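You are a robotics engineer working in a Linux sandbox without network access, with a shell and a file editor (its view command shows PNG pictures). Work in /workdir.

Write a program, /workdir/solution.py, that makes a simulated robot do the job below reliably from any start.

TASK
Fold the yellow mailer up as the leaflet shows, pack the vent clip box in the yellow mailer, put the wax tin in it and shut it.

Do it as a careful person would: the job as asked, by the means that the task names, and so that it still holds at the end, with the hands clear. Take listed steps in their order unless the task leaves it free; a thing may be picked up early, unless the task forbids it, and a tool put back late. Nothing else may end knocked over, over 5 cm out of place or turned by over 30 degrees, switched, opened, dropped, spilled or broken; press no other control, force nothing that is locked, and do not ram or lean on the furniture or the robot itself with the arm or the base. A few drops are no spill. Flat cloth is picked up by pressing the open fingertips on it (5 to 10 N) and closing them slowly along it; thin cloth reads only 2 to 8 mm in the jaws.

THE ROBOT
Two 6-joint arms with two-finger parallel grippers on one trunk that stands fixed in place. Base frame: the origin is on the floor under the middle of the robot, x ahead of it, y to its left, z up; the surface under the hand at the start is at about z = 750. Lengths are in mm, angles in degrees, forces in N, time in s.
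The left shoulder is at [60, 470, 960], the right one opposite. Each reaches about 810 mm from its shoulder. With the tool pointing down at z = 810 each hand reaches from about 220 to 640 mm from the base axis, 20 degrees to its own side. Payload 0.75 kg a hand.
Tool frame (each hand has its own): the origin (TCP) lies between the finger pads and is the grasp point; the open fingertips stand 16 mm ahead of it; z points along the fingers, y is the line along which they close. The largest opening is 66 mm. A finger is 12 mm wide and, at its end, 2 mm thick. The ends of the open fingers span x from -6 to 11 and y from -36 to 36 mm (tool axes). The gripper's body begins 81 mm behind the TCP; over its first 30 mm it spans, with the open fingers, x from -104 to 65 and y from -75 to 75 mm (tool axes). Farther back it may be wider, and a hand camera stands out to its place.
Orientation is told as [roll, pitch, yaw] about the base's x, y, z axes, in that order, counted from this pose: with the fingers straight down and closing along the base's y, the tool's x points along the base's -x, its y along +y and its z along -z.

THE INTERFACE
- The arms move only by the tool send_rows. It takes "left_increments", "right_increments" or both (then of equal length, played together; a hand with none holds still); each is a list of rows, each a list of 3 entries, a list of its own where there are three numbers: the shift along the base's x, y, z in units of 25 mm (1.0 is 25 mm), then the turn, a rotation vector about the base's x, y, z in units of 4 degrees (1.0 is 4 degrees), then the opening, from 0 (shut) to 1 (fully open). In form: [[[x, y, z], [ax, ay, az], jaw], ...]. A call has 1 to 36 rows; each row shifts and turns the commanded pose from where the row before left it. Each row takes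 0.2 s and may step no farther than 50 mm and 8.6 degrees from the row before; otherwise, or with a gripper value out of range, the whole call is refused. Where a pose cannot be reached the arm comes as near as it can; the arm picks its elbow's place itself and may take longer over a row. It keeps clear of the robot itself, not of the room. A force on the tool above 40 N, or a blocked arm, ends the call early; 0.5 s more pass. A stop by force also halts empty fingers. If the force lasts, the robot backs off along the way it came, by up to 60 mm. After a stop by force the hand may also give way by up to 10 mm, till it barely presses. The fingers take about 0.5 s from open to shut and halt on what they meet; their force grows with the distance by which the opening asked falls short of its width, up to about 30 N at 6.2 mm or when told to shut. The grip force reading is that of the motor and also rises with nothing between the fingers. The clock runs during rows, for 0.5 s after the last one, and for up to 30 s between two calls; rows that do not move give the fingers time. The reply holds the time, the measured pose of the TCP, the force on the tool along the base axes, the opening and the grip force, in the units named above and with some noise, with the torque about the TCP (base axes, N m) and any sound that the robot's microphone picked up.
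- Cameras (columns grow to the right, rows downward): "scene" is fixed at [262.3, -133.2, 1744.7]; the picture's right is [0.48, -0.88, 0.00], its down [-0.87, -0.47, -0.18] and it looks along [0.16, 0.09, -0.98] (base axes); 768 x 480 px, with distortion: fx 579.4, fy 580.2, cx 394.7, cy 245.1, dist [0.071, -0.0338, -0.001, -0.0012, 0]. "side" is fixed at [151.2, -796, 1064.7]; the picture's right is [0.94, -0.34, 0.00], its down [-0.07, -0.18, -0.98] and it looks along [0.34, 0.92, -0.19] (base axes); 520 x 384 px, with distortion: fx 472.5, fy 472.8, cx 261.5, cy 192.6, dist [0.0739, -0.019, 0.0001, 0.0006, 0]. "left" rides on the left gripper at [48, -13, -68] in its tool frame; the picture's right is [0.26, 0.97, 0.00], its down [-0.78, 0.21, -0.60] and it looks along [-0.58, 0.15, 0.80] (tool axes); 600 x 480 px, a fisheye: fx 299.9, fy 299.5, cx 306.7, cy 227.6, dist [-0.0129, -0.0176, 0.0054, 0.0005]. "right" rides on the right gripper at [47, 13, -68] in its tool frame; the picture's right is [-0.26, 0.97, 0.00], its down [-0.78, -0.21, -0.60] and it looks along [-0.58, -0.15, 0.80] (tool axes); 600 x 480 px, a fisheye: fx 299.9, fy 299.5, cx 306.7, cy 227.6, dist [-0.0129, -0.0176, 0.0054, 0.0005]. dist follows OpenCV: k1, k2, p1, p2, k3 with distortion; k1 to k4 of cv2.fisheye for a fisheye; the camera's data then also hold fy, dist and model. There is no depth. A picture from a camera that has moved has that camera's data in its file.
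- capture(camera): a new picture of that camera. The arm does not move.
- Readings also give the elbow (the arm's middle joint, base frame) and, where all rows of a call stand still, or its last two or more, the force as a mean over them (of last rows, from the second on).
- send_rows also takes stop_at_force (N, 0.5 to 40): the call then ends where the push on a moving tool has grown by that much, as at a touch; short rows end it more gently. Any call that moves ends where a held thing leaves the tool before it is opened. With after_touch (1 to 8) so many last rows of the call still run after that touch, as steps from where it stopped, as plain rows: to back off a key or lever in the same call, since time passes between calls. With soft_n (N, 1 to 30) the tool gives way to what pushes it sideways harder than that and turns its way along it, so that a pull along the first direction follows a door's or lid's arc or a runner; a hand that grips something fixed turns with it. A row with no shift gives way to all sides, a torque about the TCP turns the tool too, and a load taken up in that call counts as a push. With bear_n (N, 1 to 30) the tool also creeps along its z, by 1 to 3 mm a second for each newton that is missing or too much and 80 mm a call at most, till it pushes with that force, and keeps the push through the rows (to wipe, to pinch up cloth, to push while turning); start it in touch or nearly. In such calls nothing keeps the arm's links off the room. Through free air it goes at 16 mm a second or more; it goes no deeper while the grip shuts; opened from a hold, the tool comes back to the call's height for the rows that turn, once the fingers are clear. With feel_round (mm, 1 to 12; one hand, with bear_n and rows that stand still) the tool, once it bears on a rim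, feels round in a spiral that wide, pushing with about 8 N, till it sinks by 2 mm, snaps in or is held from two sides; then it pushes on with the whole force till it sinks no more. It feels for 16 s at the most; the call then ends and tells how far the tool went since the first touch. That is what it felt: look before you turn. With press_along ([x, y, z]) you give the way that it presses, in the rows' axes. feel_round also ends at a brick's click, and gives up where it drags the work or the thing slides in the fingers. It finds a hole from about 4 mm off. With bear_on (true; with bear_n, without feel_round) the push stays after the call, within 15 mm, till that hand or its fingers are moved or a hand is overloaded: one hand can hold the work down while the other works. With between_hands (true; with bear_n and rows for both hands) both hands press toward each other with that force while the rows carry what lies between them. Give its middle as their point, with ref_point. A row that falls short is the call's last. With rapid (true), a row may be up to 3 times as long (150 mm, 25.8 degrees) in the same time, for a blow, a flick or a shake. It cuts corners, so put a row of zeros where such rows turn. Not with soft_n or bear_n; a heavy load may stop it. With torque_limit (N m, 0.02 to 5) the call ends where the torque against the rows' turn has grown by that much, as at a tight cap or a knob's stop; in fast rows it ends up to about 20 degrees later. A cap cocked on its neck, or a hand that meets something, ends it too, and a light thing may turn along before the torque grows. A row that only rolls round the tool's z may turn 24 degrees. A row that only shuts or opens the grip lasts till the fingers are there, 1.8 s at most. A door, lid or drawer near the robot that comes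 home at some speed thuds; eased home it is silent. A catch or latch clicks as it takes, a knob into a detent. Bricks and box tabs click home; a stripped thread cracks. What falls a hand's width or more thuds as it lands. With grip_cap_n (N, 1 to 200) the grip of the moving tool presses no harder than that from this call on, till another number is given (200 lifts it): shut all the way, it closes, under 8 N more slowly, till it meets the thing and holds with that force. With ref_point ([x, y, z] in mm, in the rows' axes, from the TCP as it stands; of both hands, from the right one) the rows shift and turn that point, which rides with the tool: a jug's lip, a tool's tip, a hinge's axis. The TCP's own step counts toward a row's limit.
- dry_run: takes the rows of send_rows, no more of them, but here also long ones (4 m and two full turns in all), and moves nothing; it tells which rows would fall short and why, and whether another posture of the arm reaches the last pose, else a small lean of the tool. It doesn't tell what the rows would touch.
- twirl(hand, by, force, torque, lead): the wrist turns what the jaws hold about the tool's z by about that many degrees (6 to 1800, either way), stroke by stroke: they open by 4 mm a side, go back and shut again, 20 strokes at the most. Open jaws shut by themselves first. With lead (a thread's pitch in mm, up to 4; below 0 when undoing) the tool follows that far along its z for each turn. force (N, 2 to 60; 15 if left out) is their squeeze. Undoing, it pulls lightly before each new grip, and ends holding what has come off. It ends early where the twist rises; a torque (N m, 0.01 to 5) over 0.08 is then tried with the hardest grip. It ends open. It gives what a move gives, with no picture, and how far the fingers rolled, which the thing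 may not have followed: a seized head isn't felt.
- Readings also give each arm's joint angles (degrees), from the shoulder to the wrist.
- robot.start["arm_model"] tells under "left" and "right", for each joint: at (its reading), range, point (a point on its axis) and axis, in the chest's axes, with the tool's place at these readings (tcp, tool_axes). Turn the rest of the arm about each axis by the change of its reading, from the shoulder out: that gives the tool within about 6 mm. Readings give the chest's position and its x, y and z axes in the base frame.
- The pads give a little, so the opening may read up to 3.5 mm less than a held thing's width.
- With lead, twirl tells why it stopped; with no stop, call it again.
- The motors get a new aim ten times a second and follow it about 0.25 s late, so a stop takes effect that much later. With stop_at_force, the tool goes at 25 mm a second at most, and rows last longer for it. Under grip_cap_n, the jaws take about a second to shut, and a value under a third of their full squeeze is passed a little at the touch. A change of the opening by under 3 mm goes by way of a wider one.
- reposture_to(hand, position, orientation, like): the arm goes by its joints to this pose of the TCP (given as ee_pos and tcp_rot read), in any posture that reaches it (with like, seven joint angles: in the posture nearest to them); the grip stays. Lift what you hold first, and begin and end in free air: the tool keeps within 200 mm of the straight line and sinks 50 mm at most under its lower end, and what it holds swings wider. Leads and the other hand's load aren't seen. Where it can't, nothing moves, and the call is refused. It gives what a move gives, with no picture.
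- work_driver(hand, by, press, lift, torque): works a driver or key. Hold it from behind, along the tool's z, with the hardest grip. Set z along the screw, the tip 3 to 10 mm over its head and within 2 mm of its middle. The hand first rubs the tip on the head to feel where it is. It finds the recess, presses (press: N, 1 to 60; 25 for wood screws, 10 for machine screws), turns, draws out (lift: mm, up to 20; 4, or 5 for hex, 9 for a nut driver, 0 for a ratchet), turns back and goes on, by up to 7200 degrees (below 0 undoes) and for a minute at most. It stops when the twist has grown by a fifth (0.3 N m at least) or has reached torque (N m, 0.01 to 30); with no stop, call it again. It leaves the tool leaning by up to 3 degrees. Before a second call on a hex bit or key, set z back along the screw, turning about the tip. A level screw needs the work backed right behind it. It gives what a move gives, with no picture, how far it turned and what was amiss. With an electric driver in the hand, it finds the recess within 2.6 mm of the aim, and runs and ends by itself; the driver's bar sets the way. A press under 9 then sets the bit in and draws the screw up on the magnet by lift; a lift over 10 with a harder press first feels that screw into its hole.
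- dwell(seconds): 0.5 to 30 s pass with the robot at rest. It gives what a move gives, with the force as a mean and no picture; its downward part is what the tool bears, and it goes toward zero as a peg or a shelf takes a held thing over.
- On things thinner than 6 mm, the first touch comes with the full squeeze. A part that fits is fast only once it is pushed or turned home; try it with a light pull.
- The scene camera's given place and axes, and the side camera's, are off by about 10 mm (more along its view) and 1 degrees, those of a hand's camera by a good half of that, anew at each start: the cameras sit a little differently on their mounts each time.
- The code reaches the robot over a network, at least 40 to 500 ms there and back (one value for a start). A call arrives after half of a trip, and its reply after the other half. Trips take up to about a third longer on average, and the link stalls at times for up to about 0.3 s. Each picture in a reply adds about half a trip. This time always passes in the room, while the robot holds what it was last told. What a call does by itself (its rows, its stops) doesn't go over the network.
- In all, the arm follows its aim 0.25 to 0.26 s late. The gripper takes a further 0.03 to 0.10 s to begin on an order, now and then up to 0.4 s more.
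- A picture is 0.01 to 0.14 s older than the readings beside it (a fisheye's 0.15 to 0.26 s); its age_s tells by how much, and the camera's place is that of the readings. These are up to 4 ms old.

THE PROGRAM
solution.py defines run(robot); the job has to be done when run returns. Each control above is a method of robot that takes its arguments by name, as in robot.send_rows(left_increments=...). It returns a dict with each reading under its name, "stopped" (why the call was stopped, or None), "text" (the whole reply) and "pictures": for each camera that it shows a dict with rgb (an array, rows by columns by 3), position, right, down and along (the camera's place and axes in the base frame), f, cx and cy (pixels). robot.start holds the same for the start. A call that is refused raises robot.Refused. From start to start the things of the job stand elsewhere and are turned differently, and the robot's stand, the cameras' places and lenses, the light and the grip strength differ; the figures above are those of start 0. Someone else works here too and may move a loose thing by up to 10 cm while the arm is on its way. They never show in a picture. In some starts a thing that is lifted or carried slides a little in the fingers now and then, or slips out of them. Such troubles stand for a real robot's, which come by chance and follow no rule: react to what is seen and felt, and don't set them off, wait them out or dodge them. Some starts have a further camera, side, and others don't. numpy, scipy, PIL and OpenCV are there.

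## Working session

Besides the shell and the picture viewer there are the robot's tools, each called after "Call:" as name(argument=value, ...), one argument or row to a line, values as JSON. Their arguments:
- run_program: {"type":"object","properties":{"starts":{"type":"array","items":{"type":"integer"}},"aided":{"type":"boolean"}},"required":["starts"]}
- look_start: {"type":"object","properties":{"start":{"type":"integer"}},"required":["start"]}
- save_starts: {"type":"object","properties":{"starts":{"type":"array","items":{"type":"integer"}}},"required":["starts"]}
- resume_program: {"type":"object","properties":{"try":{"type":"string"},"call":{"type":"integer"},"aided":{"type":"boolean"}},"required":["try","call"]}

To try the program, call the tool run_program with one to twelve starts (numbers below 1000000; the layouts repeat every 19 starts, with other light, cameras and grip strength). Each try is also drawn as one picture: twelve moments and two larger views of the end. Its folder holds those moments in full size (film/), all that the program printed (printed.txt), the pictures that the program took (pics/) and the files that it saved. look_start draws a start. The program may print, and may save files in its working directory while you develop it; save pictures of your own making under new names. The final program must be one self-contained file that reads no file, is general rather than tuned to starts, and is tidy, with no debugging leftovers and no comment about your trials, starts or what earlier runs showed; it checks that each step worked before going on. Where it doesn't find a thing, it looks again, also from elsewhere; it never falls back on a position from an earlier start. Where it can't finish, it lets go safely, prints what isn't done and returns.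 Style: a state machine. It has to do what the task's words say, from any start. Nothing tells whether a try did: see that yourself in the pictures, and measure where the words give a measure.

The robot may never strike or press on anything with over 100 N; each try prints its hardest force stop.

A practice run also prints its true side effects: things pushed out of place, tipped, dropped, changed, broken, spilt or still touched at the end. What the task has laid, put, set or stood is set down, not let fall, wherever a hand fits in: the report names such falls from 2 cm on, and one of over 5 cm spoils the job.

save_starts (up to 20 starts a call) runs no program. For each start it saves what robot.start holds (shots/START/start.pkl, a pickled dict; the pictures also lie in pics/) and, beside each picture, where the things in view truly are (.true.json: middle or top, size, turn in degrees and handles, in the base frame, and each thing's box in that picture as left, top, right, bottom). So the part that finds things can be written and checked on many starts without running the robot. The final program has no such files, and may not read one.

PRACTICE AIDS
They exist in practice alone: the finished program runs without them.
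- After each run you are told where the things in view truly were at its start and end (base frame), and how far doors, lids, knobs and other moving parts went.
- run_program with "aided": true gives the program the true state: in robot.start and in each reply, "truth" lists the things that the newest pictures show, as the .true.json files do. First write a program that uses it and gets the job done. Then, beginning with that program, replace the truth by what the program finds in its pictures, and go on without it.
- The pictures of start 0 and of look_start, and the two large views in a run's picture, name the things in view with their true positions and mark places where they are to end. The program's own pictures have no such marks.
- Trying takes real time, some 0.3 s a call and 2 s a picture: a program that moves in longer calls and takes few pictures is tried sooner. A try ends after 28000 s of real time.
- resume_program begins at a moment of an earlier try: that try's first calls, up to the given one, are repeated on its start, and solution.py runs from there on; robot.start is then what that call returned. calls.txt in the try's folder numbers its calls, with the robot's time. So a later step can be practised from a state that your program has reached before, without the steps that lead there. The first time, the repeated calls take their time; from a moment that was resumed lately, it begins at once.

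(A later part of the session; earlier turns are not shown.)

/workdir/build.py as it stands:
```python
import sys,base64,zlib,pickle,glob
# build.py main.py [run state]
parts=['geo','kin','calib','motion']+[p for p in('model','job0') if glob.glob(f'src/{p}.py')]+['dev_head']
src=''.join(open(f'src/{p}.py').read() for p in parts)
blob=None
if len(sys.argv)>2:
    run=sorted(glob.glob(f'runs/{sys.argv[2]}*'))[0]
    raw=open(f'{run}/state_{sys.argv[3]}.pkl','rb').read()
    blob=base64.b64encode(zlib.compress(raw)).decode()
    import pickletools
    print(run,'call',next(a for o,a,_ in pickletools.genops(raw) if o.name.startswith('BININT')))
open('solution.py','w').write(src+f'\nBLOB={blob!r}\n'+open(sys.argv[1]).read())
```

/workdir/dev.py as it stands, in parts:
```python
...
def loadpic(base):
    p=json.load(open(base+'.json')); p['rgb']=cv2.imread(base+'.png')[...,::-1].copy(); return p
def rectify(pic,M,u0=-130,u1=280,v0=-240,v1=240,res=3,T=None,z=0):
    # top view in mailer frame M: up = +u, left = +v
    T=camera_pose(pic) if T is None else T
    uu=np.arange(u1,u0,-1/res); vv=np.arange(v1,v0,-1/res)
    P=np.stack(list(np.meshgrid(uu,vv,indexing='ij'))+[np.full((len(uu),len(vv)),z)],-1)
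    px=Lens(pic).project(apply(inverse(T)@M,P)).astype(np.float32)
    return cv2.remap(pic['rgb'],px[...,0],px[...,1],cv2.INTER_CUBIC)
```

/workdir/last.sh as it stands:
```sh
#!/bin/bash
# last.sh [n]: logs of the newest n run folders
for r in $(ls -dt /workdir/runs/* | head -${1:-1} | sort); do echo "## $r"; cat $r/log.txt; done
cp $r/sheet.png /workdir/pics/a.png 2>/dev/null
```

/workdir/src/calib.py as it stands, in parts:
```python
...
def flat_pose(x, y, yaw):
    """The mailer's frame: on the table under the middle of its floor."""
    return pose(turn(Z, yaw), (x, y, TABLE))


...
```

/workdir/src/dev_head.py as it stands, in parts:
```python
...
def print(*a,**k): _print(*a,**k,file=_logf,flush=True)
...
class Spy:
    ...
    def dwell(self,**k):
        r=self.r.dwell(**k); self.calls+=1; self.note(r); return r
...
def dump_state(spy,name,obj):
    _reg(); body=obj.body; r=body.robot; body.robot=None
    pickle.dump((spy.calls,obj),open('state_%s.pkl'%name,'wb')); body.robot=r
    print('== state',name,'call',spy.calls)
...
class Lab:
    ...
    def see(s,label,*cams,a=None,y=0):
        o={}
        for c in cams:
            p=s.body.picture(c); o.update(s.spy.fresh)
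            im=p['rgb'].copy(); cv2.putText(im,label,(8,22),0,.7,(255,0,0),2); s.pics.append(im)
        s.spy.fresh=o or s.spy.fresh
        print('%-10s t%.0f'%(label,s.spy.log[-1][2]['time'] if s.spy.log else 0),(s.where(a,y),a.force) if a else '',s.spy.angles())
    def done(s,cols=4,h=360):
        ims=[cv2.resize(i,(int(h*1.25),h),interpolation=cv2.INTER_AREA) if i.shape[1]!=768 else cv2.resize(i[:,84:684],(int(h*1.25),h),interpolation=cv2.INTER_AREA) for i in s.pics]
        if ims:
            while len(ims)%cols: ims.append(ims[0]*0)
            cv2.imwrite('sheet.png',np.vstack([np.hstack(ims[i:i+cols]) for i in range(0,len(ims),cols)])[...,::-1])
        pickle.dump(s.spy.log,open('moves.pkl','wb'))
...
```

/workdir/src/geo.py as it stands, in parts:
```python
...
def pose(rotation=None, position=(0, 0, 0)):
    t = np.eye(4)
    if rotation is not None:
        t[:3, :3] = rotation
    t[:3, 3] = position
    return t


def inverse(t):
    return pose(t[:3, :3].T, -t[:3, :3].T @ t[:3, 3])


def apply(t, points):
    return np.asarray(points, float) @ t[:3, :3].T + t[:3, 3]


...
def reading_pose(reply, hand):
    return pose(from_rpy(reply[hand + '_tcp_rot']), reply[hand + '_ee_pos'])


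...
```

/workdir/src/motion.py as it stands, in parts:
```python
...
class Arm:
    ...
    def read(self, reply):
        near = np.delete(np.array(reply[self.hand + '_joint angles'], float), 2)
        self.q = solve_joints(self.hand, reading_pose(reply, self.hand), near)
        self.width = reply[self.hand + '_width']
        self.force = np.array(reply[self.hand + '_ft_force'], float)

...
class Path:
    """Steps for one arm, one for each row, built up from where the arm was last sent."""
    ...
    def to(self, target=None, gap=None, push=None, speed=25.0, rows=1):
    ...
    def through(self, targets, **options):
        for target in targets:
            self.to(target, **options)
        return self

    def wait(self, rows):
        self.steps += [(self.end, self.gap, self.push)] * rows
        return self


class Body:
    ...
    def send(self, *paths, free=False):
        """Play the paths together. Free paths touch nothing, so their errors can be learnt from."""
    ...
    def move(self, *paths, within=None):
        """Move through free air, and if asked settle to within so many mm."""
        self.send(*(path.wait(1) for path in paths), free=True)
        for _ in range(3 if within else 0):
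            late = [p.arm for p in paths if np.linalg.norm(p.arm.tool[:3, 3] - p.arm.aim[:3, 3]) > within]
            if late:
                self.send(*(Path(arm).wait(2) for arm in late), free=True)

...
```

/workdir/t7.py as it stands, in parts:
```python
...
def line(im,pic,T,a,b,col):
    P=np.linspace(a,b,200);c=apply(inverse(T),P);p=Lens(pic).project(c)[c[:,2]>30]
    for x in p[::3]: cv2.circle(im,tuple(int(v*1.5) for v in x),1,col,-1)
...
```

View /workdir/pics/a.png

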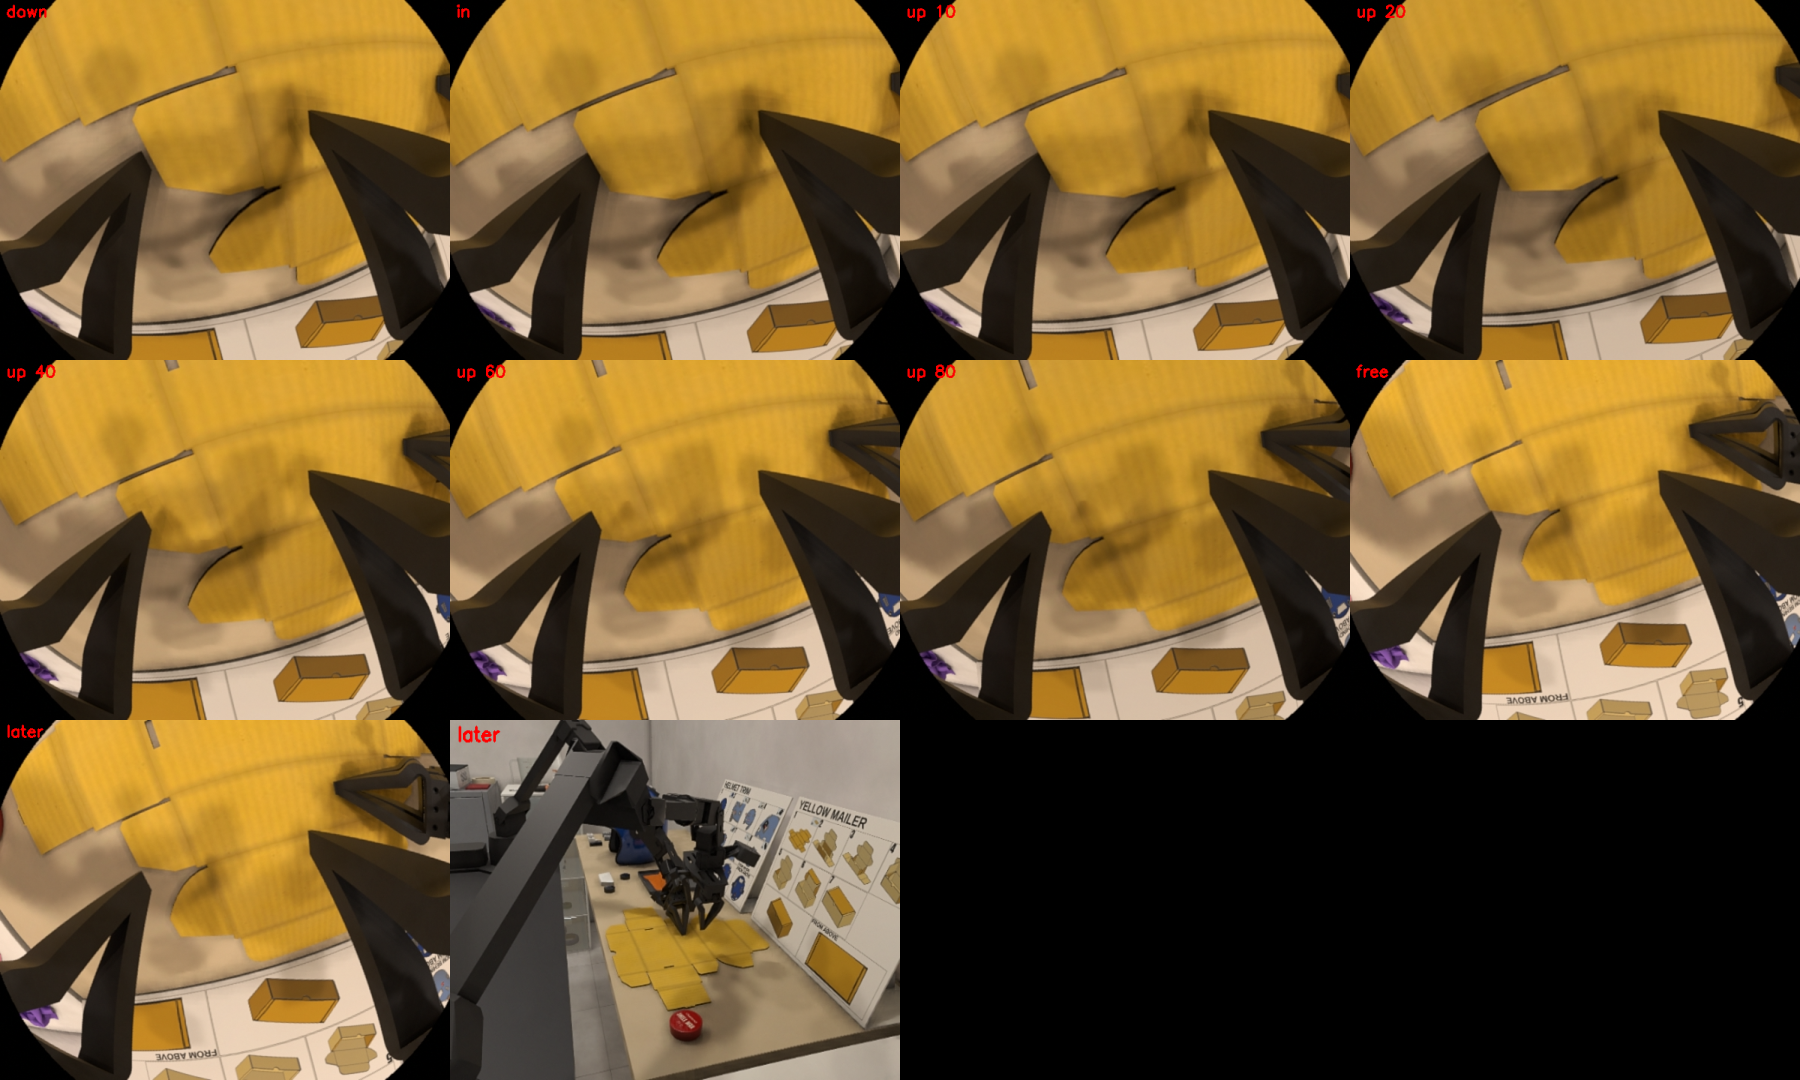

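```bash
cd /workdir && python3 - <<'EOF'
s=open('src/dev_head.py').read()
s=s.replace("""    def done(s,cols""","""    def truth_frame(s):
        m=s.spy.truth['yellow mailer']; return flat_pose(m['centre'][0],m['centre'][1],m['yaw']+90)
    def done(s,cols""")
open('src/dev_head.py','w').write(s)
EOF
cat > exp7.py <<'EOF'
def main(lab,body,L,R):
    tip=lab.tip
    hl=((-0.1,-.7,-1),(-1,0,0))
    off=inverse(flat_pose(370,50,0))@lab.job.frame
    body.move(Path(L).to(tip((15,0,20),*hl),gap=0),within=1)
    body.send(Path(L).to(tip((15,0,4),*hl),push=(0,0,-4),speed=5).wait(1))
    lab.see('hold',a=L)
    body.send(Path(L).to(tip((15-105,0,4),*hl),speed=8).wait(1))
    lab.see('dragged','scene','side',a=L)
    lab.job.frame=lab.truth_frame()@off
    al=((-0.35,1,-1),(-1,0,0)); y=-33; U=-28
    body.move(Path(R).to(tip((U,-232,60),*al,y)).to(tip((U,-230,-12),*al,y),speed=10),within=1)
    lab.see('under','right','side',a=R,y=y)
    body.send(Path(R).to(tip((U,-208,-12),*al,y),speed=5).to(tip((U,-200,15),*al,y),speed=5))
    lab.see('lift','right','side',a=R,y=y)
    dump_state(lab.spy,'lift',lab.job)
    for v,z in((-185,35),(-160,55),(-130,70),(-100,75)):
        body.send(Path(R).to(tip((U,v,z),*al,y),speed=5))
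        lab.see('%d %d'%(v,z),'side',a=R,y=y)
    body.move(Path(R).to(tip((U,-240,80),*al,y),speed=8))
    lab.see('free','right',a=R,y=y)
    lab.spy.dwell(seconds=20); lab.see('later','side')
EOF
python3 build.py exp7.py 006 cal
```

```text
runs/006_start14 call 24
```

Call:
resume_program(
  try="006_start14",
  call=24,
  aided=true,
)

```text
start 14: the program ran to its end; ended at 67 s after 8 calls; force stops 1, the hardest at 47 N; side effects: mailer is still touched; picture: runs/011_start14/film.png
truly, at the start (base frame, mm): yellow mailer middle [370.0, 50.0, 751.0], turned -90.0 degrees; vent clip box middle [470.0, 282.0, 758.0], turned 16.0 degrees; yellow mailer inside top [374.0, 50.0, 753.0], turned -90.0 degrees; wax tin middle [354.0, -222.0, 758.0], turned -72.0 degrees; yellow mailer left inner wall middle [370.0, 238.0, 751.0], turned to -0.0 degrees (shut 90.0, open 0.0); yellow mailer left wall top middle [370.0, 206.0, 751.0], turned to -0.0 degrees (shut 90.0, open 0.0); yellow mailer left outer wall middle [370.0, 173.0, 751.0], turned to -0.0 degrees (shut 90.0, open 0.0); yellow mailer left front ear middle [296.0, 160.0, 751.0], turned to -0.0 degrees (shut 90.0, open 0.0); yellow mailer left back ear middle [445.0, 160.0, 751.0], turned to 0.0 degrees (shut 90.0, open 0.0); yellow mailer right front ear middle [296.0, -60.0, 751.0], turned to -0.0 degrees (shut 90.0, open 0.0); yellow mailer right outer wall middle [370.0, -73.0, 751.0], turned to -0.0 degrees (shut 90.0, open 0.0); yellow mailer right wall top middle [370.0, -106.0, 751.0], turned to -0.0 degrees (shut 90.0, open 0.0); pivot cap middle [315.0, 415.0, 756.0], turned -90.0 degrees; yellow mailer right inner wall middle [370.0, -138.0, 751.0], turned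 to -0.0 degrees (shut 90.0, open 0.0); yellow mailer front wall middle [294.0, 50.0, 751.0], turned to 0.0 degrees (shut 90.0, open 0.0); yellow mailer left lid wing middle [520.0, 153.0, 751.0], turned to 0.0 degrees (shut 90.0, open 0.0)
truly, at the end (base frame, mm): yellow mailer middle [278.0, 48.0, 751.0], turned -89.0 degrees; vent clip box middle [470.0, 282.0, 758.0], turned 16.0 degrees; yellow mailer inside top [282.0, 48.0, 753.0], turned -89.0 degrees; wax tin middle [354.0, -222.0, 758.0], turned -72.0 degrees; yellow mailer right inner wall middle [279.0, -140.0, 752.0], turned to 0.0 degrees (shut 90.0, open 0.0); yellow mailer back wall middle [354.0, 49.0, 752.0], turned to 0.0 degrees (shut 90.0, open 0.0); yellow mailer right wall top middle [279.0, -108.0, 752.0], turned to 0.0 degrees (shut 90.0, open 0.0); yellow mailer front wall middle [202.0, 47.0, 752.0], turned to 0.0 degrees (shut 90.0, open 0.0); yellow mailer right outer wall middle [279.0, -75.0, 752.0], turned to 0.0 degrees (shut 90.0, open 0.0); yellow mailer left outer wall middle [276.0, 171.0, 752.0], turned to 0.0 degrees (shut 90.0, open 0.0); yellow mailer left back ear middle [351.0, 159.0, 752.0], turned to 0.0 degrees (shut 90.0, open 0.0); yellow mailer right front ear middle [204.0, -63.0, 752.0], turned to 0.0 degrees (shut 90.0, open 0.0); yellow mailer left front ear middle [202.0, 157.0, 752.0], turned to 0.0 degrees (shut 90.0, open 0.0); yellow mailer right back ear middle [353.0, -61.0, 752.0], turned to 0.0 degrees (shut 90.0, open 0.0); yellow mailer lid middle [428.0, 49.0, 752.0], turned to -0.0 degrees (shut 90.0, open 0.0); yellow mailer left wall top middle [276.0, 204.0, 752.0], turned to -0.0 degrees (shut 90.0, open 0.0)
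truly, parts that move: yellow mailer left inner wall turns from 90 (shut) to 0 (open) degrees: -0 at the start, -0 to -0 on the way, -0 at the end; yellow mailer left wall top turns from 90 (shut) to 0 (open) degrees: -0 at the start, -0 to -0 on the way, -0 at the end; yellow mailer left outer wall turns from 90 (shut) to 0 (open) degrees: -0 at the start, -0 to -0 on the way, 0 at the end; yellow mailer left front ear turns from 90 (shut) to 0 (open) degrees: -0 at the start, -0 to -0 on the way, 0 at the end; yellow mailer left back ear turns from 90 (shut) to 0 (open) degrees: 0 at the start, 0 to 0 on the way, 0 at the end; yellow mailer right front ear turns from 90 (shut) to 0 (open) degrees: -0 at the start, -0 to -0 on the way, 0 at the end; yellow mailer right outer wall turns from 90 (shut) to 0 (open) degrees: -0 at the start, -0 to -0 on the way, 0 at the end; yellow mailer right wall top turns from 90 (shut) to 0 (open) degrees: -0 at the start, -0 to -0 on the way, 0 at the end
```

```bash
cd /workdir && ./last.sh
```

```text
## /workdir/runs/011_start14
hold       t56 (array([15.9, -1.5,  6.9]), array([-6.4,  8.9, 14. ])) M[370, 50, 751] y0 t0 
dragged    t60 (array([-83.6,  -0.2,   6.8]), array([ 6.4, -5.1, -0.8])) M[280, 49, 751] y1 t0 
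   ! 30 stops so far: 1, the hardest at 47 N
   ! 30 stopped in row 18 (right hand): the force on the tool passed its limit at 47 N (the readings are from after the stop); the commanded pose is now the measured one
TROUBLE a move ended early (stopped in row 18 (right hand): the force on the tool passed its limit at 47 N (the readings are from after the stop); the commanded pose is now the measured one)
trouble    t65  M[278, 48, 751] y1 t0 
```

View /workdir/pics/a.png

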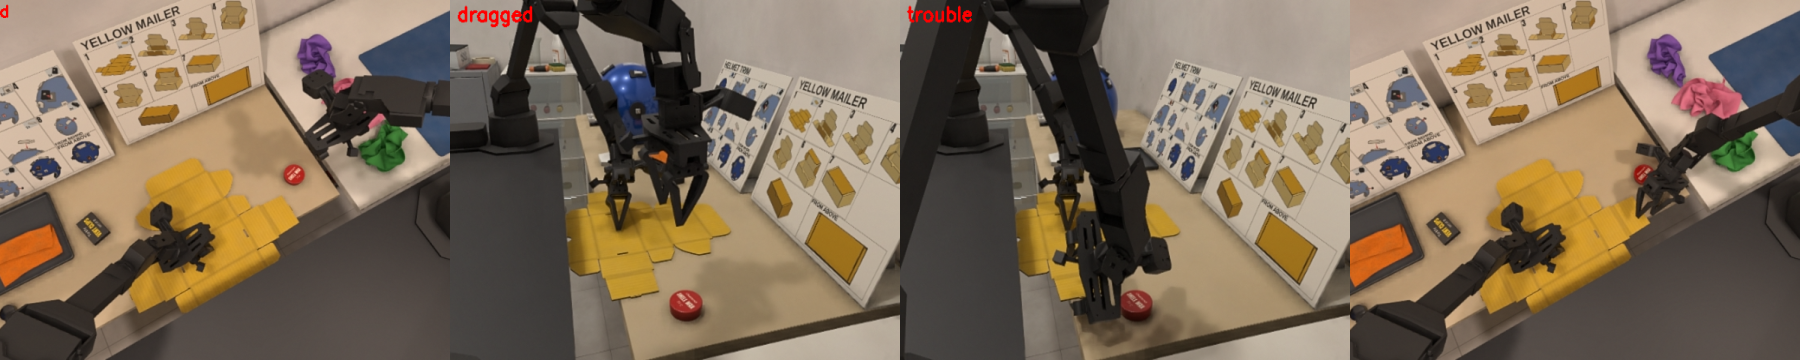

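```bash
cd /workdir && sed -i 's/tip((15,0,20)/tip((40,0,20)/; s/tip((15,0,4)/tip((40,0,4)/; s/15-105/40-132/; s/U=-28/U=-27/; s/al=((-0.35,1,-1)/al=((-0.3,0.8,-1)/' exp7.py && python3 build.py exp7.py 006 cal
```

```text
runs/006_start14 call 24
```

Call:
resume_program(
  try="006_start14",
  call=24,
  aided=true,
)

```text
start 14: the program ran to its end; ended at 69 s after 9 calls; force stops 1, the hardest at 42 N; side effects: mailer is still touched; picture: runs/012_start14/film.png
truly, at the start (base frame, mm): yellow mailer middle [370.0, 50.0, 751.0], turned -90.0 degrees; vent clip box middle [470.0, 282.0, 758.0], turned 16.0 degrees; yellow mailer inside top [374.0, 50.0, 753.0], turned -90.0 degrees; wax tin middle [354.0, -222.0, 758.0], turned -72.0 degrees; yellow mailer left inner wall middle [370.0, 238.0, 751.0], turned to -0.0 degrees (shut 90.0, open 0.0); yellow mailer left wall top middle [370.0, 206.0, 751.0], turned to -0.0 degrees (shut 90.0, open 0.0); yellow mailer left outer wall middle [370.0, 173.0, 751.0], turned to -0.0 degrees (shut 90.0, open 0.0); yellow mailer left front ear middle [296.0, 160.0, 751.0], turned to -0.0 degrees (shut 90.0, open 0.0); yellow mailer left back ear middle [445.0, 160.0, 751.0], turned to 0.0 degrees (shut 90.0, open 0.0); yellow mailer right front ear middle [296.0, -60.0, 751.0], turned to -0.0 degrees (shut 90.0, open 0.0); yellow mailer right outer wall middle [370.0, -73.0, 751.0], turned to -0.0 degrees (shut 90.0, open 0.0); yellow mailer right wall top middle [370.0, -106.0, 751.0], turned to -0.0 degrees (shut 90.0, open 0.0); pivot cap middle [315.0, 415.0, 756.0], turned -90.0 degrees; yellow mailer right inner wall middle [370.0, -138.0, 751.0], turned to -0.0 degrees (shut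 90.0, open 0.0); yellow mailer front wall middle [294.0, 50.0, 751.0], turned to 0.0 degrees (shut 90.0, open 0.0); yellow mailer left lid wing middle [520.0, 153.0, 751.0], turned to 0.0 degrees (shut 90.0, open 0.0)
truly, at the end (base frame, mm): yellow mailer middle [256.0, 46.0, 751.0], turned -89.0 degrees; vent clip box middle [470.0, 282.0, 758.0], turned 16.0 degrees; yellow mailer inside top [260.0, 46.0, 753.0], turned -89.0 degrees; wax tin middle [354.0, -222.0, 758.0], turned -72.0 degrees; yellow mailer right inner wall middle [261.0, -141.0, 752.0], turned to -0.0 degrees (shut 90.0, open 0.0); yellow mailer back wall middle [332.0, 48.0, 751.0], turned to 0.0 degrees (shut 90.0, open 0.0); yellow mailer right wall top middle [260.0, -110.0, 752.0], turned to -0.0 degrees (shut 90.0, open 0.0); yellow mailer right outer wall middle [259.0, -77.0, 752.0], turned to 0.0 degrees (shut 90.0, open 0.0); yellow mailer left back ear middle [328.0, 158.0, 752.0], turned to 0.0 degrees (shut 90.0, open 0.0); yellow mailer front wall middle [181.0, 44.0, 751.0], turned to -0.0 degrees (shut 90.0, open 0.0); yellow mailer left outer wall middle [253.0, 169.0, 752.0], turned to 0.0 degrees (shut 90.0, open 0.0); yellow mailer right front ear middle [184.0, -65.0, 751.0], turned to -0.0 degrees (shut 90.0, open 0.0); yellow mailer lid middle [407.0, 50.0, 751.0], turned to -0.0 degrees (shut 90.0, open 0.0); yellow mailer right back ear middle [333.0, -62.0, 752.0], turned to 0.0 degrees (shut 90.0, open 0.0); yellow mailer left front ear middle [179.0, 155.0, 752.0], turned to 0.0 degrees (shut 90.0, open 0.0); yellow mailer left wall top middle [253.0, 202.0, 752.0], turned to -0.0 degrees (shut 90.0, open 0.0)
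truly, parts that move: yellow mailer left inner wall turns from 90 (shut) to 0 (open) degrees: -0 at the start, -0 to -0 on the way, -0 at the end; yellow mailer left wall top turns from 90 (shut) to 0 (open) degrees: -0 at the start, -0 to -0 on the way, -0 at the end; yellow mailer left outer wall turns from 90 (shut) to 0 (open) degrees: -0 at the start, -0 to -0 on the way, 0 at the end; yellow mailer left front ear turns from 90 (shut) to 0 (open) degrees: -0 at the start, -0 to -0 on the way, 0 at the end; yellow mailer left back ear turns from 90 (shut) to 0 (open) degrees: 0 at the start, 0 to 0 on the way, 0 at the end; yellow mailer right front ear turns from 90 (shut) to 0 (open) degrees: -0 at the start, -0 to -0 on the way, -0 at the end; yellow mailer right outer wall turns from 90 (shut) to 0 (open) degrees: -0 at the start, -0 to -0 on the way, 0 at the end; yellow mailer right wall top turns from 90 (shut) to 0 (open) degrees: -0 at the start, -0 to -0 on the way, -0 at the end
```

```bash
cd /workdir && ./last.sh
```

```text
## /workdir/runs/012_start14
hold       t56 (array([39.8, -1.7,  7.1]), array([-6.8,  8.7, 13.8])) M[371, 49, 752] y0 t0 
dragged    t60 (array([-83.4,   0.8,   6.7]), array([ 6.4, -5. , -0.8])) M[258, 47, 751] y1 t0 
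   ! 31 stops so far: 1, the hardest at 42 N
   ! 31 stopped in row 2 (right hand): the force on the tool passed its limit at 42 N (the readings are from after the stop); the commanded pose is now the measured one
TROUBLE a move ended early (stopped in row 2 (right hand): the force on the tool passed its limit at 42 N (the readings are from after the stop); the commanded pose is now the measured one)
trouble    t67  M[256, 46, 751] y1 t0 
```

View /workdir/pics/a.png

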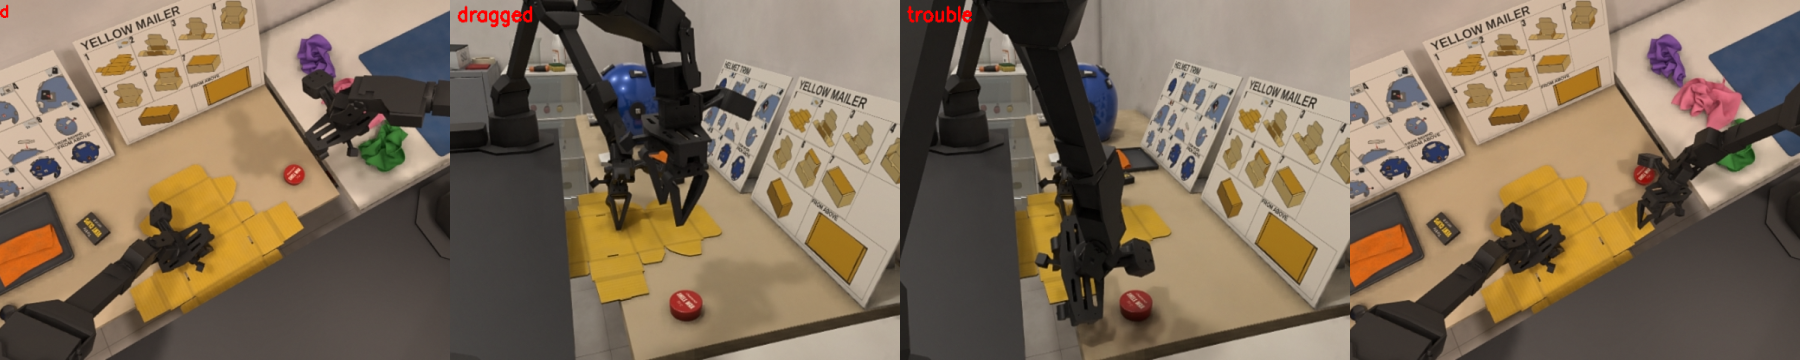

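```bash
cd /workdir && ls runs/012*/pics | tail -8; cat > t8.py <<'EOF'
exec(open('dev.py').read())
for r in ('011','012'):
    m=pickle.load(open(glob.glob(f'runs/{r}*/moves.pkl')[0],'rb'))
    for c,k,rep in m[-2:]:
        T=reading_pose(rep,'right'); print(c,apply(T,(3.5,-33,16)),rep['right_ft_force'],rep['stopped'])
f=sorted(glob.glob('runs/012*/pics/*scene.png'))[0][:-4]
p=loadpic(f)
im=rectify(p,pose(None,(0,0,750)),130,480,-330,330,2)
for x in range(150,480,50):
    r=(480-x)*2; cv2.line(im,(0,r),(60,r),(255,0,0),1); cv2.putText(im,str(x),(62,r+4),0,.5,(255,0,0),1)
cv2.imwrite('pics/a.png',im[...,::-1])
EOF
python3 t8.py
```

```text
038_scene.json
038_scene.png
039_side.json
039_side.png
043_side.json
043_side.png
044_scene.json
044_scene.png
27 [ 315.07 -293.97  933.34] [3.4, 3.1, -1.6] None
30 [ 261.44 -178.    758.76] [2.6, -1.1, 3.8] stopped in row 18 (right hand): the force on the tool passed its limit at 47 N (the readings are from after the stop); the commanded pose is now the measured one
30 [ 237.91 -177.93  745.73] [-6.6, -10.4, 22.2] None
31 [ 237.91 -176.95  746.36] [0.5, -0.6, 3.7] stopped in row 2 (right hand): the force on the tool passed its limit at 42 N (the readings are from after the stop); the commanded pose is now the measured one
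```

View /workdir/pics/a.png

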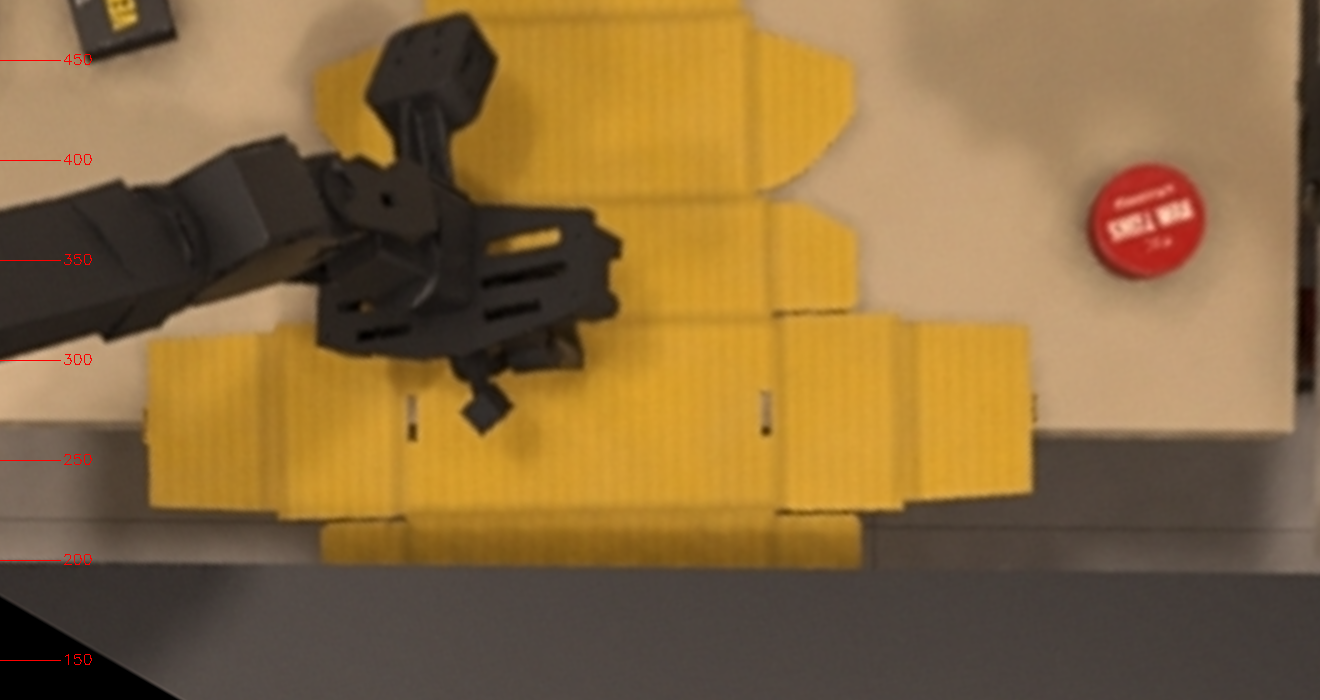

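```bash
cd /workdir && sed -i 's/40-132/40-146/; s/U=-27/U=-32/; s/al=((-0.3,0.8,-1)/al=((-0.33,0.9,-1)/; s/,-12)/,-8)/g' exp7.py && python3 build.py exp7.py 006 cal
```

```text
runs/006_start14 call 24
```

Call:
resume_program(
  try="006_start14",
  call=24,
  aided=true,
)

```text
start 14: the program ran to its end; ended at 112 s after 25 calls; force stops 0; side effects: mailer is still touched; picture: runs/013_start14/film.png
truly, at the start (base frame, mm): yellow mailer middle [370.0, 50.0, 751.0], turned -90.0 degrees; vent clip box middle [470.0, 282.0, 758.0], turned 16.0 degrees; yellow mailer inside top [374.0, 50.0, 753.0], turned -90.0 degrees; wax tin middle [354.0, -222.0, 758.0], turned -72.0 degrees; yellow mailer left inner wall middle [370.0, 238.0, 751.0], turned to -0.0 degrees (shut 90.0, open 0.0); yellow mailer left wall top middle [370.0, 206.0, 751.0], turned to -0.0 degrees (shut 90.0, open 0.0); yellow mailer left outer wall middle [370.0, 173.0, 751.0], turned to -0.0 degrees (shut 90.0, open 0.0); yellow mailer left front ear middle [296.0, 160.0, 751.0], turned to -0.0 degrees (shut 90.0, open 0.0); yellow mailer left back ear middle [445.0, 160.0, 751.0], turned to 0.0 degrees (shut 90.0, open 0.0); yellow mailer right front ear middle [296.0, -60.0, 751.0], turned to -0.0 degrees (shut 90.0, open 0.0); yellow mailer right outer wall middle [370.0, -73.0, 751.0], turned to -0.0 degrees (shut 90.0, open 0.0); yellow mailer right wall top middle [370.0, -106.0, 751.0], turned to -0.0 degrees (shut 90.0, open 0.0); pivot cap middle [315.0, 415.0, 756.0], turned -90.0 degrees; yellow mailer right inner wall middle [370.0, -138.0, 751.0], turned to -0.0 degrees (shut 90.0, open 0.0); yellow mailer front wall middle [294.0, 50.0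, 751.0], turned to 0.0 degrees (shut 90.0, open 0.0); yellow mailer left lid wing middle [520.0, 153.0, 751.0], turned to 0.0 degrees (shut 90.0, open 0.0)
truly, at the end (base frame, mm): yellow mailer middle [241.0, 51.0, 751.0], turned -92.0 degrees; vent clip box middle [470.0, 282.0, 758.0], turned 16.0 degrees; yellow mailer inside top [245.0, 51.0, 753.0], turned -92.0 degrees; wax tin middle [354.0, -222.0, 758.0], turned -72.0 degrees; yellow mailer back wall middle [317.0, 49.0, 752.0], turned to 0.0 degrees (shut 90.0, open 0.0); yellow mailer right inner wall middle [236.0, -114.0, 814.0], turned to 1.4 degrees (shut 90.0, open 0.0); yellow mailer front wall middle [165.0, 53.0, 751.0], turned to -0.0 degrees (shut 90.0, open 0.0); yellow mailer left back ear middle [318.0, 159.0, 752.0], turned to 0.2 degrees (shut 90.0, open 0.0); yellow mailer right wall top middle [237.0, -90.0, 792.0], turned to 1.3 degrees (shut 90.0, open 0.0); yellow mailer left outer wall middle [244.0, 174.0, 752.0], turned to 0.1 degrees (shut 90.0, open 0.0); yellow mailer lid middle [391.0, 47.0, 752.0], turned to -0.0 degrees (shut 90.0, open 0.0); yellow mailer right outer wall middle [238.0, -65.0, 771.0], turned to 40.3 degrees (shut 90.0, open 0.0); yellow mailer right back ear middle [312.0, -61.0, 752.0], turned to 0.0 degrees (shut 90.0, open 0.0); yellow mailer left front ear middle [169.0, 163.0, 751.0], turned to -0.0 degrees (shut 90.0, open 0.0); yellow mailer left wall top middle [245.0, 207.0, 752.0], turned to -0.0 degrees (shut 90.0, open 0.0); yellow mailer left lid wing middle [393.0, 150.0, 752.0], turned to 0.0 degrees (shut 90.0, open 0.0)
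truly, parts that move: yellow mailer left inner wall turns from 90 (shut) to 0 (open) degrees: -0 at the start, -0 to -0 on the way, -0 at the end; yellow mailer left wall top turns from 90 (shut) to 0 (open) degrees: -0 at the start, -0 to -0 on the way, -0 at the end; yellow mailer left outer wall turns from 90 (shut) to 0 (open) degrees: -0 at the start, -0 to 0.1 on the way, 0.1 at the end; yellow mailer left front ear turns from 90 (shut) to 0 (open) degrees: -0 at the start, -0 to -0 on the way, -0 at the end; yellow mailer left back ear turns from 90 (shut) to 0 (open) degrees: 0 at the start, 0 to 0.2 on the way, 0.2 at the end; yellow mailer right front ear turns from 90 (shut) to 0 (open) degrees: -0 at the start, -0 to -0 on the way, -0 at the end; yellow mailer right outer wall turns from 90 (shut) to 0 (open) degrees: -0 at the start, -0 to 83.3 on the way, 40.3 at the end; yellow mailer right wall top turns from 90 (shut) to 0 (open) degrees: -0 at the start, -0 to 9.6 on the way, 1.3 at the end
```

```bash
cd /workdir && ./last.sh
```

```text
## /workdir/runs/013_start14
hold       t56 (array([40.2, -2.1,  7.1]), array([-7.6,  9.1, 13.5])) M[372, 48, 751] y0 t0 
dragged    t61 (array([-100.1,   -0.2,    6.7]), array([ 5.3, -5.7, -1.5])) M[245, 46, 751] y0 t0 
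under      t69 (array([ -32.5, -230.1,   -8.3]), array([-1.7, -0.5, -4.6])) M[243, 46, 751] y0 t0 
lift       t73 (array([ -31.3, -202. ,   15.6]), array([-1.2, -4.5, -4.8])) M[242, 47, 751] y0 t0 RI 5 RO 7 RT 5
== state lift call 37
-185 35    t76 (array([ -30.8, -186. ,   35. ]), array([-0.6, -2.4, -5.6])) M[243, 50, 752] y0 t0 RI 9 RO 15 RT 10
-160 55    t79 (array([ -30.2, -161.9,   54.3]), array([-1.9, -1.8, -6.7])) M[242, 50, 752] y-1 t0 RI 7 RO 32 RT 8
-130 70    t82 (array([ -29.9, -130.6,   70.5]), array([-5.3, -8. ,  2.3])) M[242, 51, 751] y-1 t0 RI 3 RO 59 RT 5
-100 75    t85 (array([ -29. , -100.5,   75.3]), array([-4.4, -7.4,  2.3])) M[242, 51, 751] y-1 t0 RI 2 RO 83 RT 4
free       t90 (array([ -30.9, -238.8,   82. ]), array([ 4.7,  5.4, -5.6])) M[241, 51, 751] y-2 t0 RI 1 RO 40 RT 1
later      t90  M[241, 51, 751] y-2 t0 RI 1 RO 40 RT 1
```

View /workdir/pics/a.png

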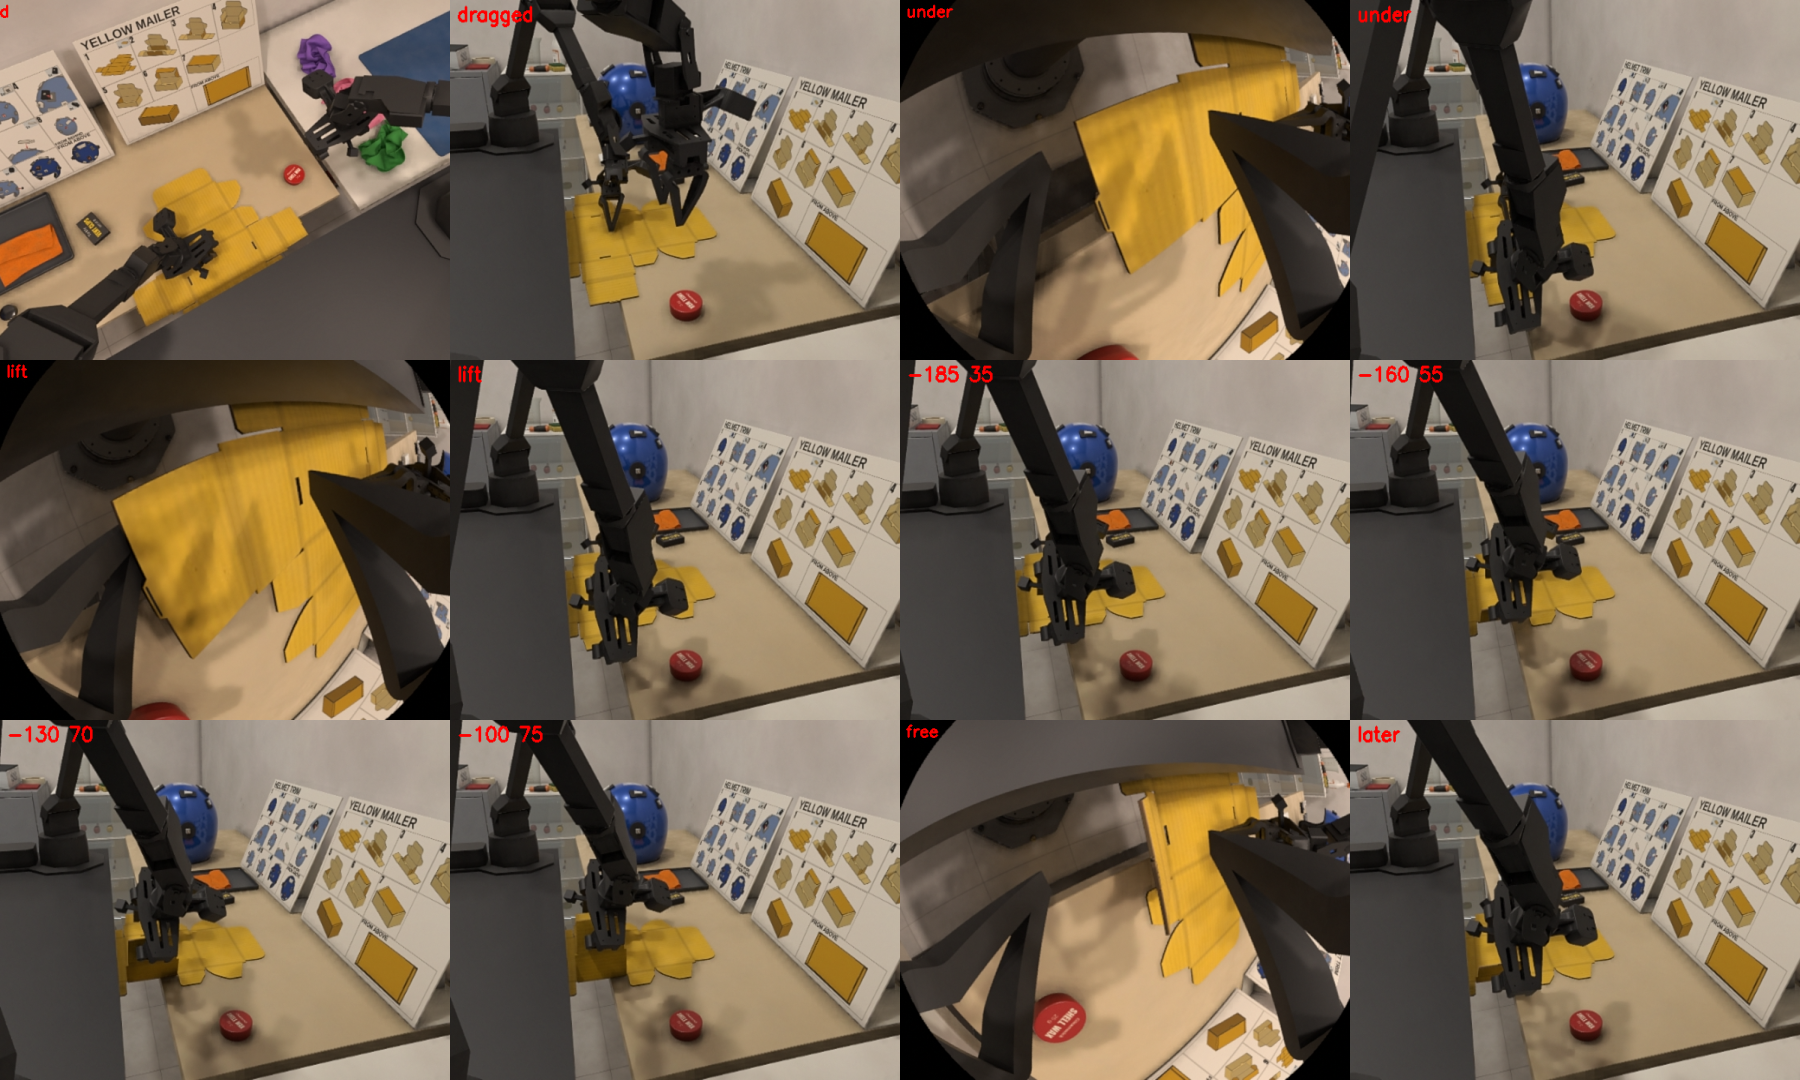

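```bash
cd /workdir && cat > exp8.py <<'EOF'
def main(lab,body,L,R):
    tip=lab.tip
    al=((-0.33,0.9,-1),(-1,0,0)); y=-33; U=0
    def arc(a,r=50,off=0): 
        a=math.radians(a); return tip((U,-93-r*math.cos(a)-off*math.sin(a),r*math.sin(a)-off*math.cos(a)),*al,y)
    body.send(Path(R).through([tip((-32,v,z),*al,y) for v,z in((-185,35),(-160,50))],speed=6))
    lab.see('first','right')
    body.move(Path(R).to(tip((-32,-240,45),*al,y),speed=10))
    lab.see('free','right')
    body.move(Path(R).to(tip((-32,-230,10),*al,y),speed=10).to(tip((-32,-195,10),*al,y),speed=10))
    body.send(Path(R).through([tip((-20,v,z),*al,y) for v,z in((-175,35),(-150,55),(-130,60))],speed=6))
    lab.see('second','right')
    body.move(Path(R).to(tip((0,-220,50),*al,y),speed=10))
    lab.see('free','right')
    for a,hold in((90,0),(90,20),(90,0),(115,0),(135,0),(135,20)):
        body.send(Path(R).to(tip((0,-150,45),*al,y),speed=10).through([arc(b,52) for b in np.arange(60,a+1,5)],speed=8))
        if hold: lab.spy.dwell(seconds=hold)
        lab.see('at %d %d'%(a,hold),'right')
        body.move(Path(R).through([arc(b,54) for b in np.arange(a,55,-10)],speed=10).to(tip((0,-190,45),*al,y),speed=12))
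        lab.see('free','right')
    lab.spy.dwell(seconds=30); lab.see('later','side')
    dump_state(lab.spy,'over',lab.job)
EOF
python3 build.py exp8.py 013 lift
```

```text
runs/013_start14 call 37
```

Call:
resume_program(
  try="013_start14",
  call=37,
  aided=true,
)

```text
start 14: the program ran to its end; ended at 222 s after 37 calls; force stops 0; side effects: mailer is still touched; mailer right inner is still touched; picture: runs/014_start14/film.png
truly, at the start (base frame, mm): yellow mailer middle [370.0, 50.0, 751.0], turned -90.0 degrees; vent clip box middle [470.0, 282.0, 758.0], turned 16.0 degrees; yellow mailer inside top [374.0, 50.0, 753.0], turned -90.0 degrees; wax tin middle [354.0, -222.0, 758.0], turned -72.0 degrees; yellow mailer left inner wall middle [370.0, 238.0, 751.0], turned to -0.0 degrees (shut 90.0, open 0.0); yellow mailer left wall top middle [370.0, 206.0, 751.0], turned to -0.0 degrees (shut 90.0, open 0.0); yellow mailer left outer wall middle [370.0, 173.0, 751.0], turned to -0.0 degrees (shut 90.0, open 0.0); yellow mailer left front ear middle [296.0, 160.0, 751.0], turned to -0.0 degrees (shut 90.0, open 0.0); yellow mailer left back ear middle [445.0, 160.0, 751.0], turned to 0.0 degrees (shut 90.0, open 0.0); yellow mailer right front ear middle [296.0, -60.0, 751.0], turned to -0.0 degrees (shut 90.0, open 0.0); yellow mailer right outer wall middle [370.0, -73.0, 751.0], turned to -0.0 degrees (shut 90.0, open 0.0); yellow mailer right wall top middle [370.0, -106.0, 751.0], turned to -0.0 degrees (shut 90.0, open 0.0); pivot cap middle [315.0, 415.0, 756.0], turned -90.0 degrees; yellow mailer right inner wall middle [370.0, -138.0, 751.0], turned to -0.0 degrees (shut 90.0, open 0.0); yellow mailer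 front wall middle [294.0, 50.0, 751.0], turned to 0.0 degrees (shut 90.0, open 0.0); yellow mailer left lid wing middle [520.0, 153.0, 751.0], turned to 0.0 degrees (shut 90.0, open 0.0)
truly, at the end (base frame, mm): yellow mailer middle [239.0, 60.0, 751.0], turned -93.0 degrees; vent clip box middle [470.0, 282.0, 758.0], turned 16.0 degrees; yellow mailer inside top [243.0, 60.0, 753.0], turned -93.0 degrees; wax tin middle [354.0, -222.0, 758.0], turned -72.0 degrees; yellow mailer right inner wall middle [232.0, -87.0, 829.0], turned to -0.3 degrees (shut 90.0, open 0.0); yellow mailer back wall middle [315.0, 56.0, 752.0], turned to -0.2 degrees (shut 90.0, open 0.0); yellow mailer right wall top middle [233.0, -66.0, 804.0], turned to -8.0 degrees (shut 90.0, open 0.0); yellow mailer right outer wall middle [234.0, -49.0, 777.0], turned to 58.4 degrees (shut 90.0, open 0.0); yellow mailer front wall middle [163.0, 64.0, 751.0], turned to -0.0 degrees (shut 90.0, open 0.0); yellow mailer left back ear middle [319.0, 166.0, 752.0], turned to 0.2 degrees (shut 90.0, open 0.0); yellow mailer right back ear middle [308.0, -53.0, 752.0], turned to 0.0 degrees (shut 90.0, open 0.0); yellow mailer lid middle [389.0, 53.0, 752.0], turned to 0.0 degrees (shut 90.0, open 0.0); yellow mailer left outer wall middle [245.0, 183.0, 751.0], turned to 0.0 degrees (shut 90.0, open 0.0); yellow mailer right front ear middle [159.0, -46.0, 751.0], turned to -0.0 degrees (shut 90.0, open 0.0); yellow mailer left front ear middle [170.0, 174.0, 751.0], turned to -0.0 degrees (shut 90.0, open 0.0); yellow mailer left wall top middle [247.0, 216.0, 751.0], turned to -0.0 degrees (shut 90.0, open 0.0)
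truly, parts that move: yellow mailer left inner wall turns from 90 (shut) to 0 (open) degrees: -0 at the start, -0 to -0 on the way, -0 at the end; yellow mailer left wall top turns from 90 (shut) to 0 (open) degrees: -0 at the start, -0 to -0 on the way, -0 at the end; yellow mailer left outer wall turns from 90 (shut) to 0 (open) degrees: -0 at the start, -0 to 0.1 on the way, 0 at the end; yellow mailer left front ear turns from 90 (shut) to 0 (open) degrees: -0 at the start, -0 to -0 on the way, -0 at the end; yellow mailer left back ear turns from 90 (shut) to 0 (open) degrees: 0 at the start, 0 to 0.2 on the way, 0.2 at the end; yellow mailer right front ear turns from 90 (shut) to 0 (open) degrees: -0 at the start, -0 to -0 on the way, -0 at the end; yellow mailer right outer wall turns from 90 (shut) to 0 (open) degrees: -0 at the start, -0 to 133.5 on the way, 58.4 at the end; yellow mailer right wall top turns from 90 (shut) to 0 (open) degrees: -0 at the start, -20.5 to 7.9 on the way, -8 at the end
```

```bash
cd /workdir && ./last.sh
```

```text
## /workdir/runs/014_start14
first      t76  M[242, 47, 752] y0 t0 RI 6 RO 33 RT 8
free       t80  M[241, 47, 751] y0 t0 RI 1 RO 12 RT 1
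second     t87  M[241, 48, 752] y0 t0 RI 2 RO 55 RT 3
free       t91  M[240, 48, 751] y-1 t0 RI 1 RO 25 RT 1
at 90 0    t96  M[240, 52, 752] y-1 t0 RI 1 RO 87 RT 1
free       t100  M[240, 52, 751] y-2 t0 RI 1 RO 43 RT 1
at 90 20   t104  M[240, 54, 751] y-2 t0 RI 1 RO 85 RT 1
free       t129  M[240, 55, 751] y-2 t0 RI 1 RO 47 RT 1
at 90 0    t133  M[240, 55, 751] y-2 t0 RI 1 RO 82 RT 1
free       t137  M[239, 56, 751] y-2 t0 RI 1 RO 47 RT 1
at 115 0   t142  M[239, 57, 751] y-3 t0 RI -2 RO 110 RT -3
free       t147  M[239, 57, 751] y-3 t0 RI -1 RO 56 RT -1
at 135 0   t153  M[239, 58, 751] y-3 t1 RI -13 RO 132 RT -16
free       t158  M[239, 58, 751] y-3 t0 RI -1 RO 57 RT -2
at 135 20  t164  M[239, 59, 751] y-3 t1 RI -14 RO 134 RT -20
free       t190  M[239, 60, 751] y-3 t0 RO 58 RT -8
later      t190  M[239, 60, 751] y-3 t0 RO 58 RT -8
== state over call 74
```

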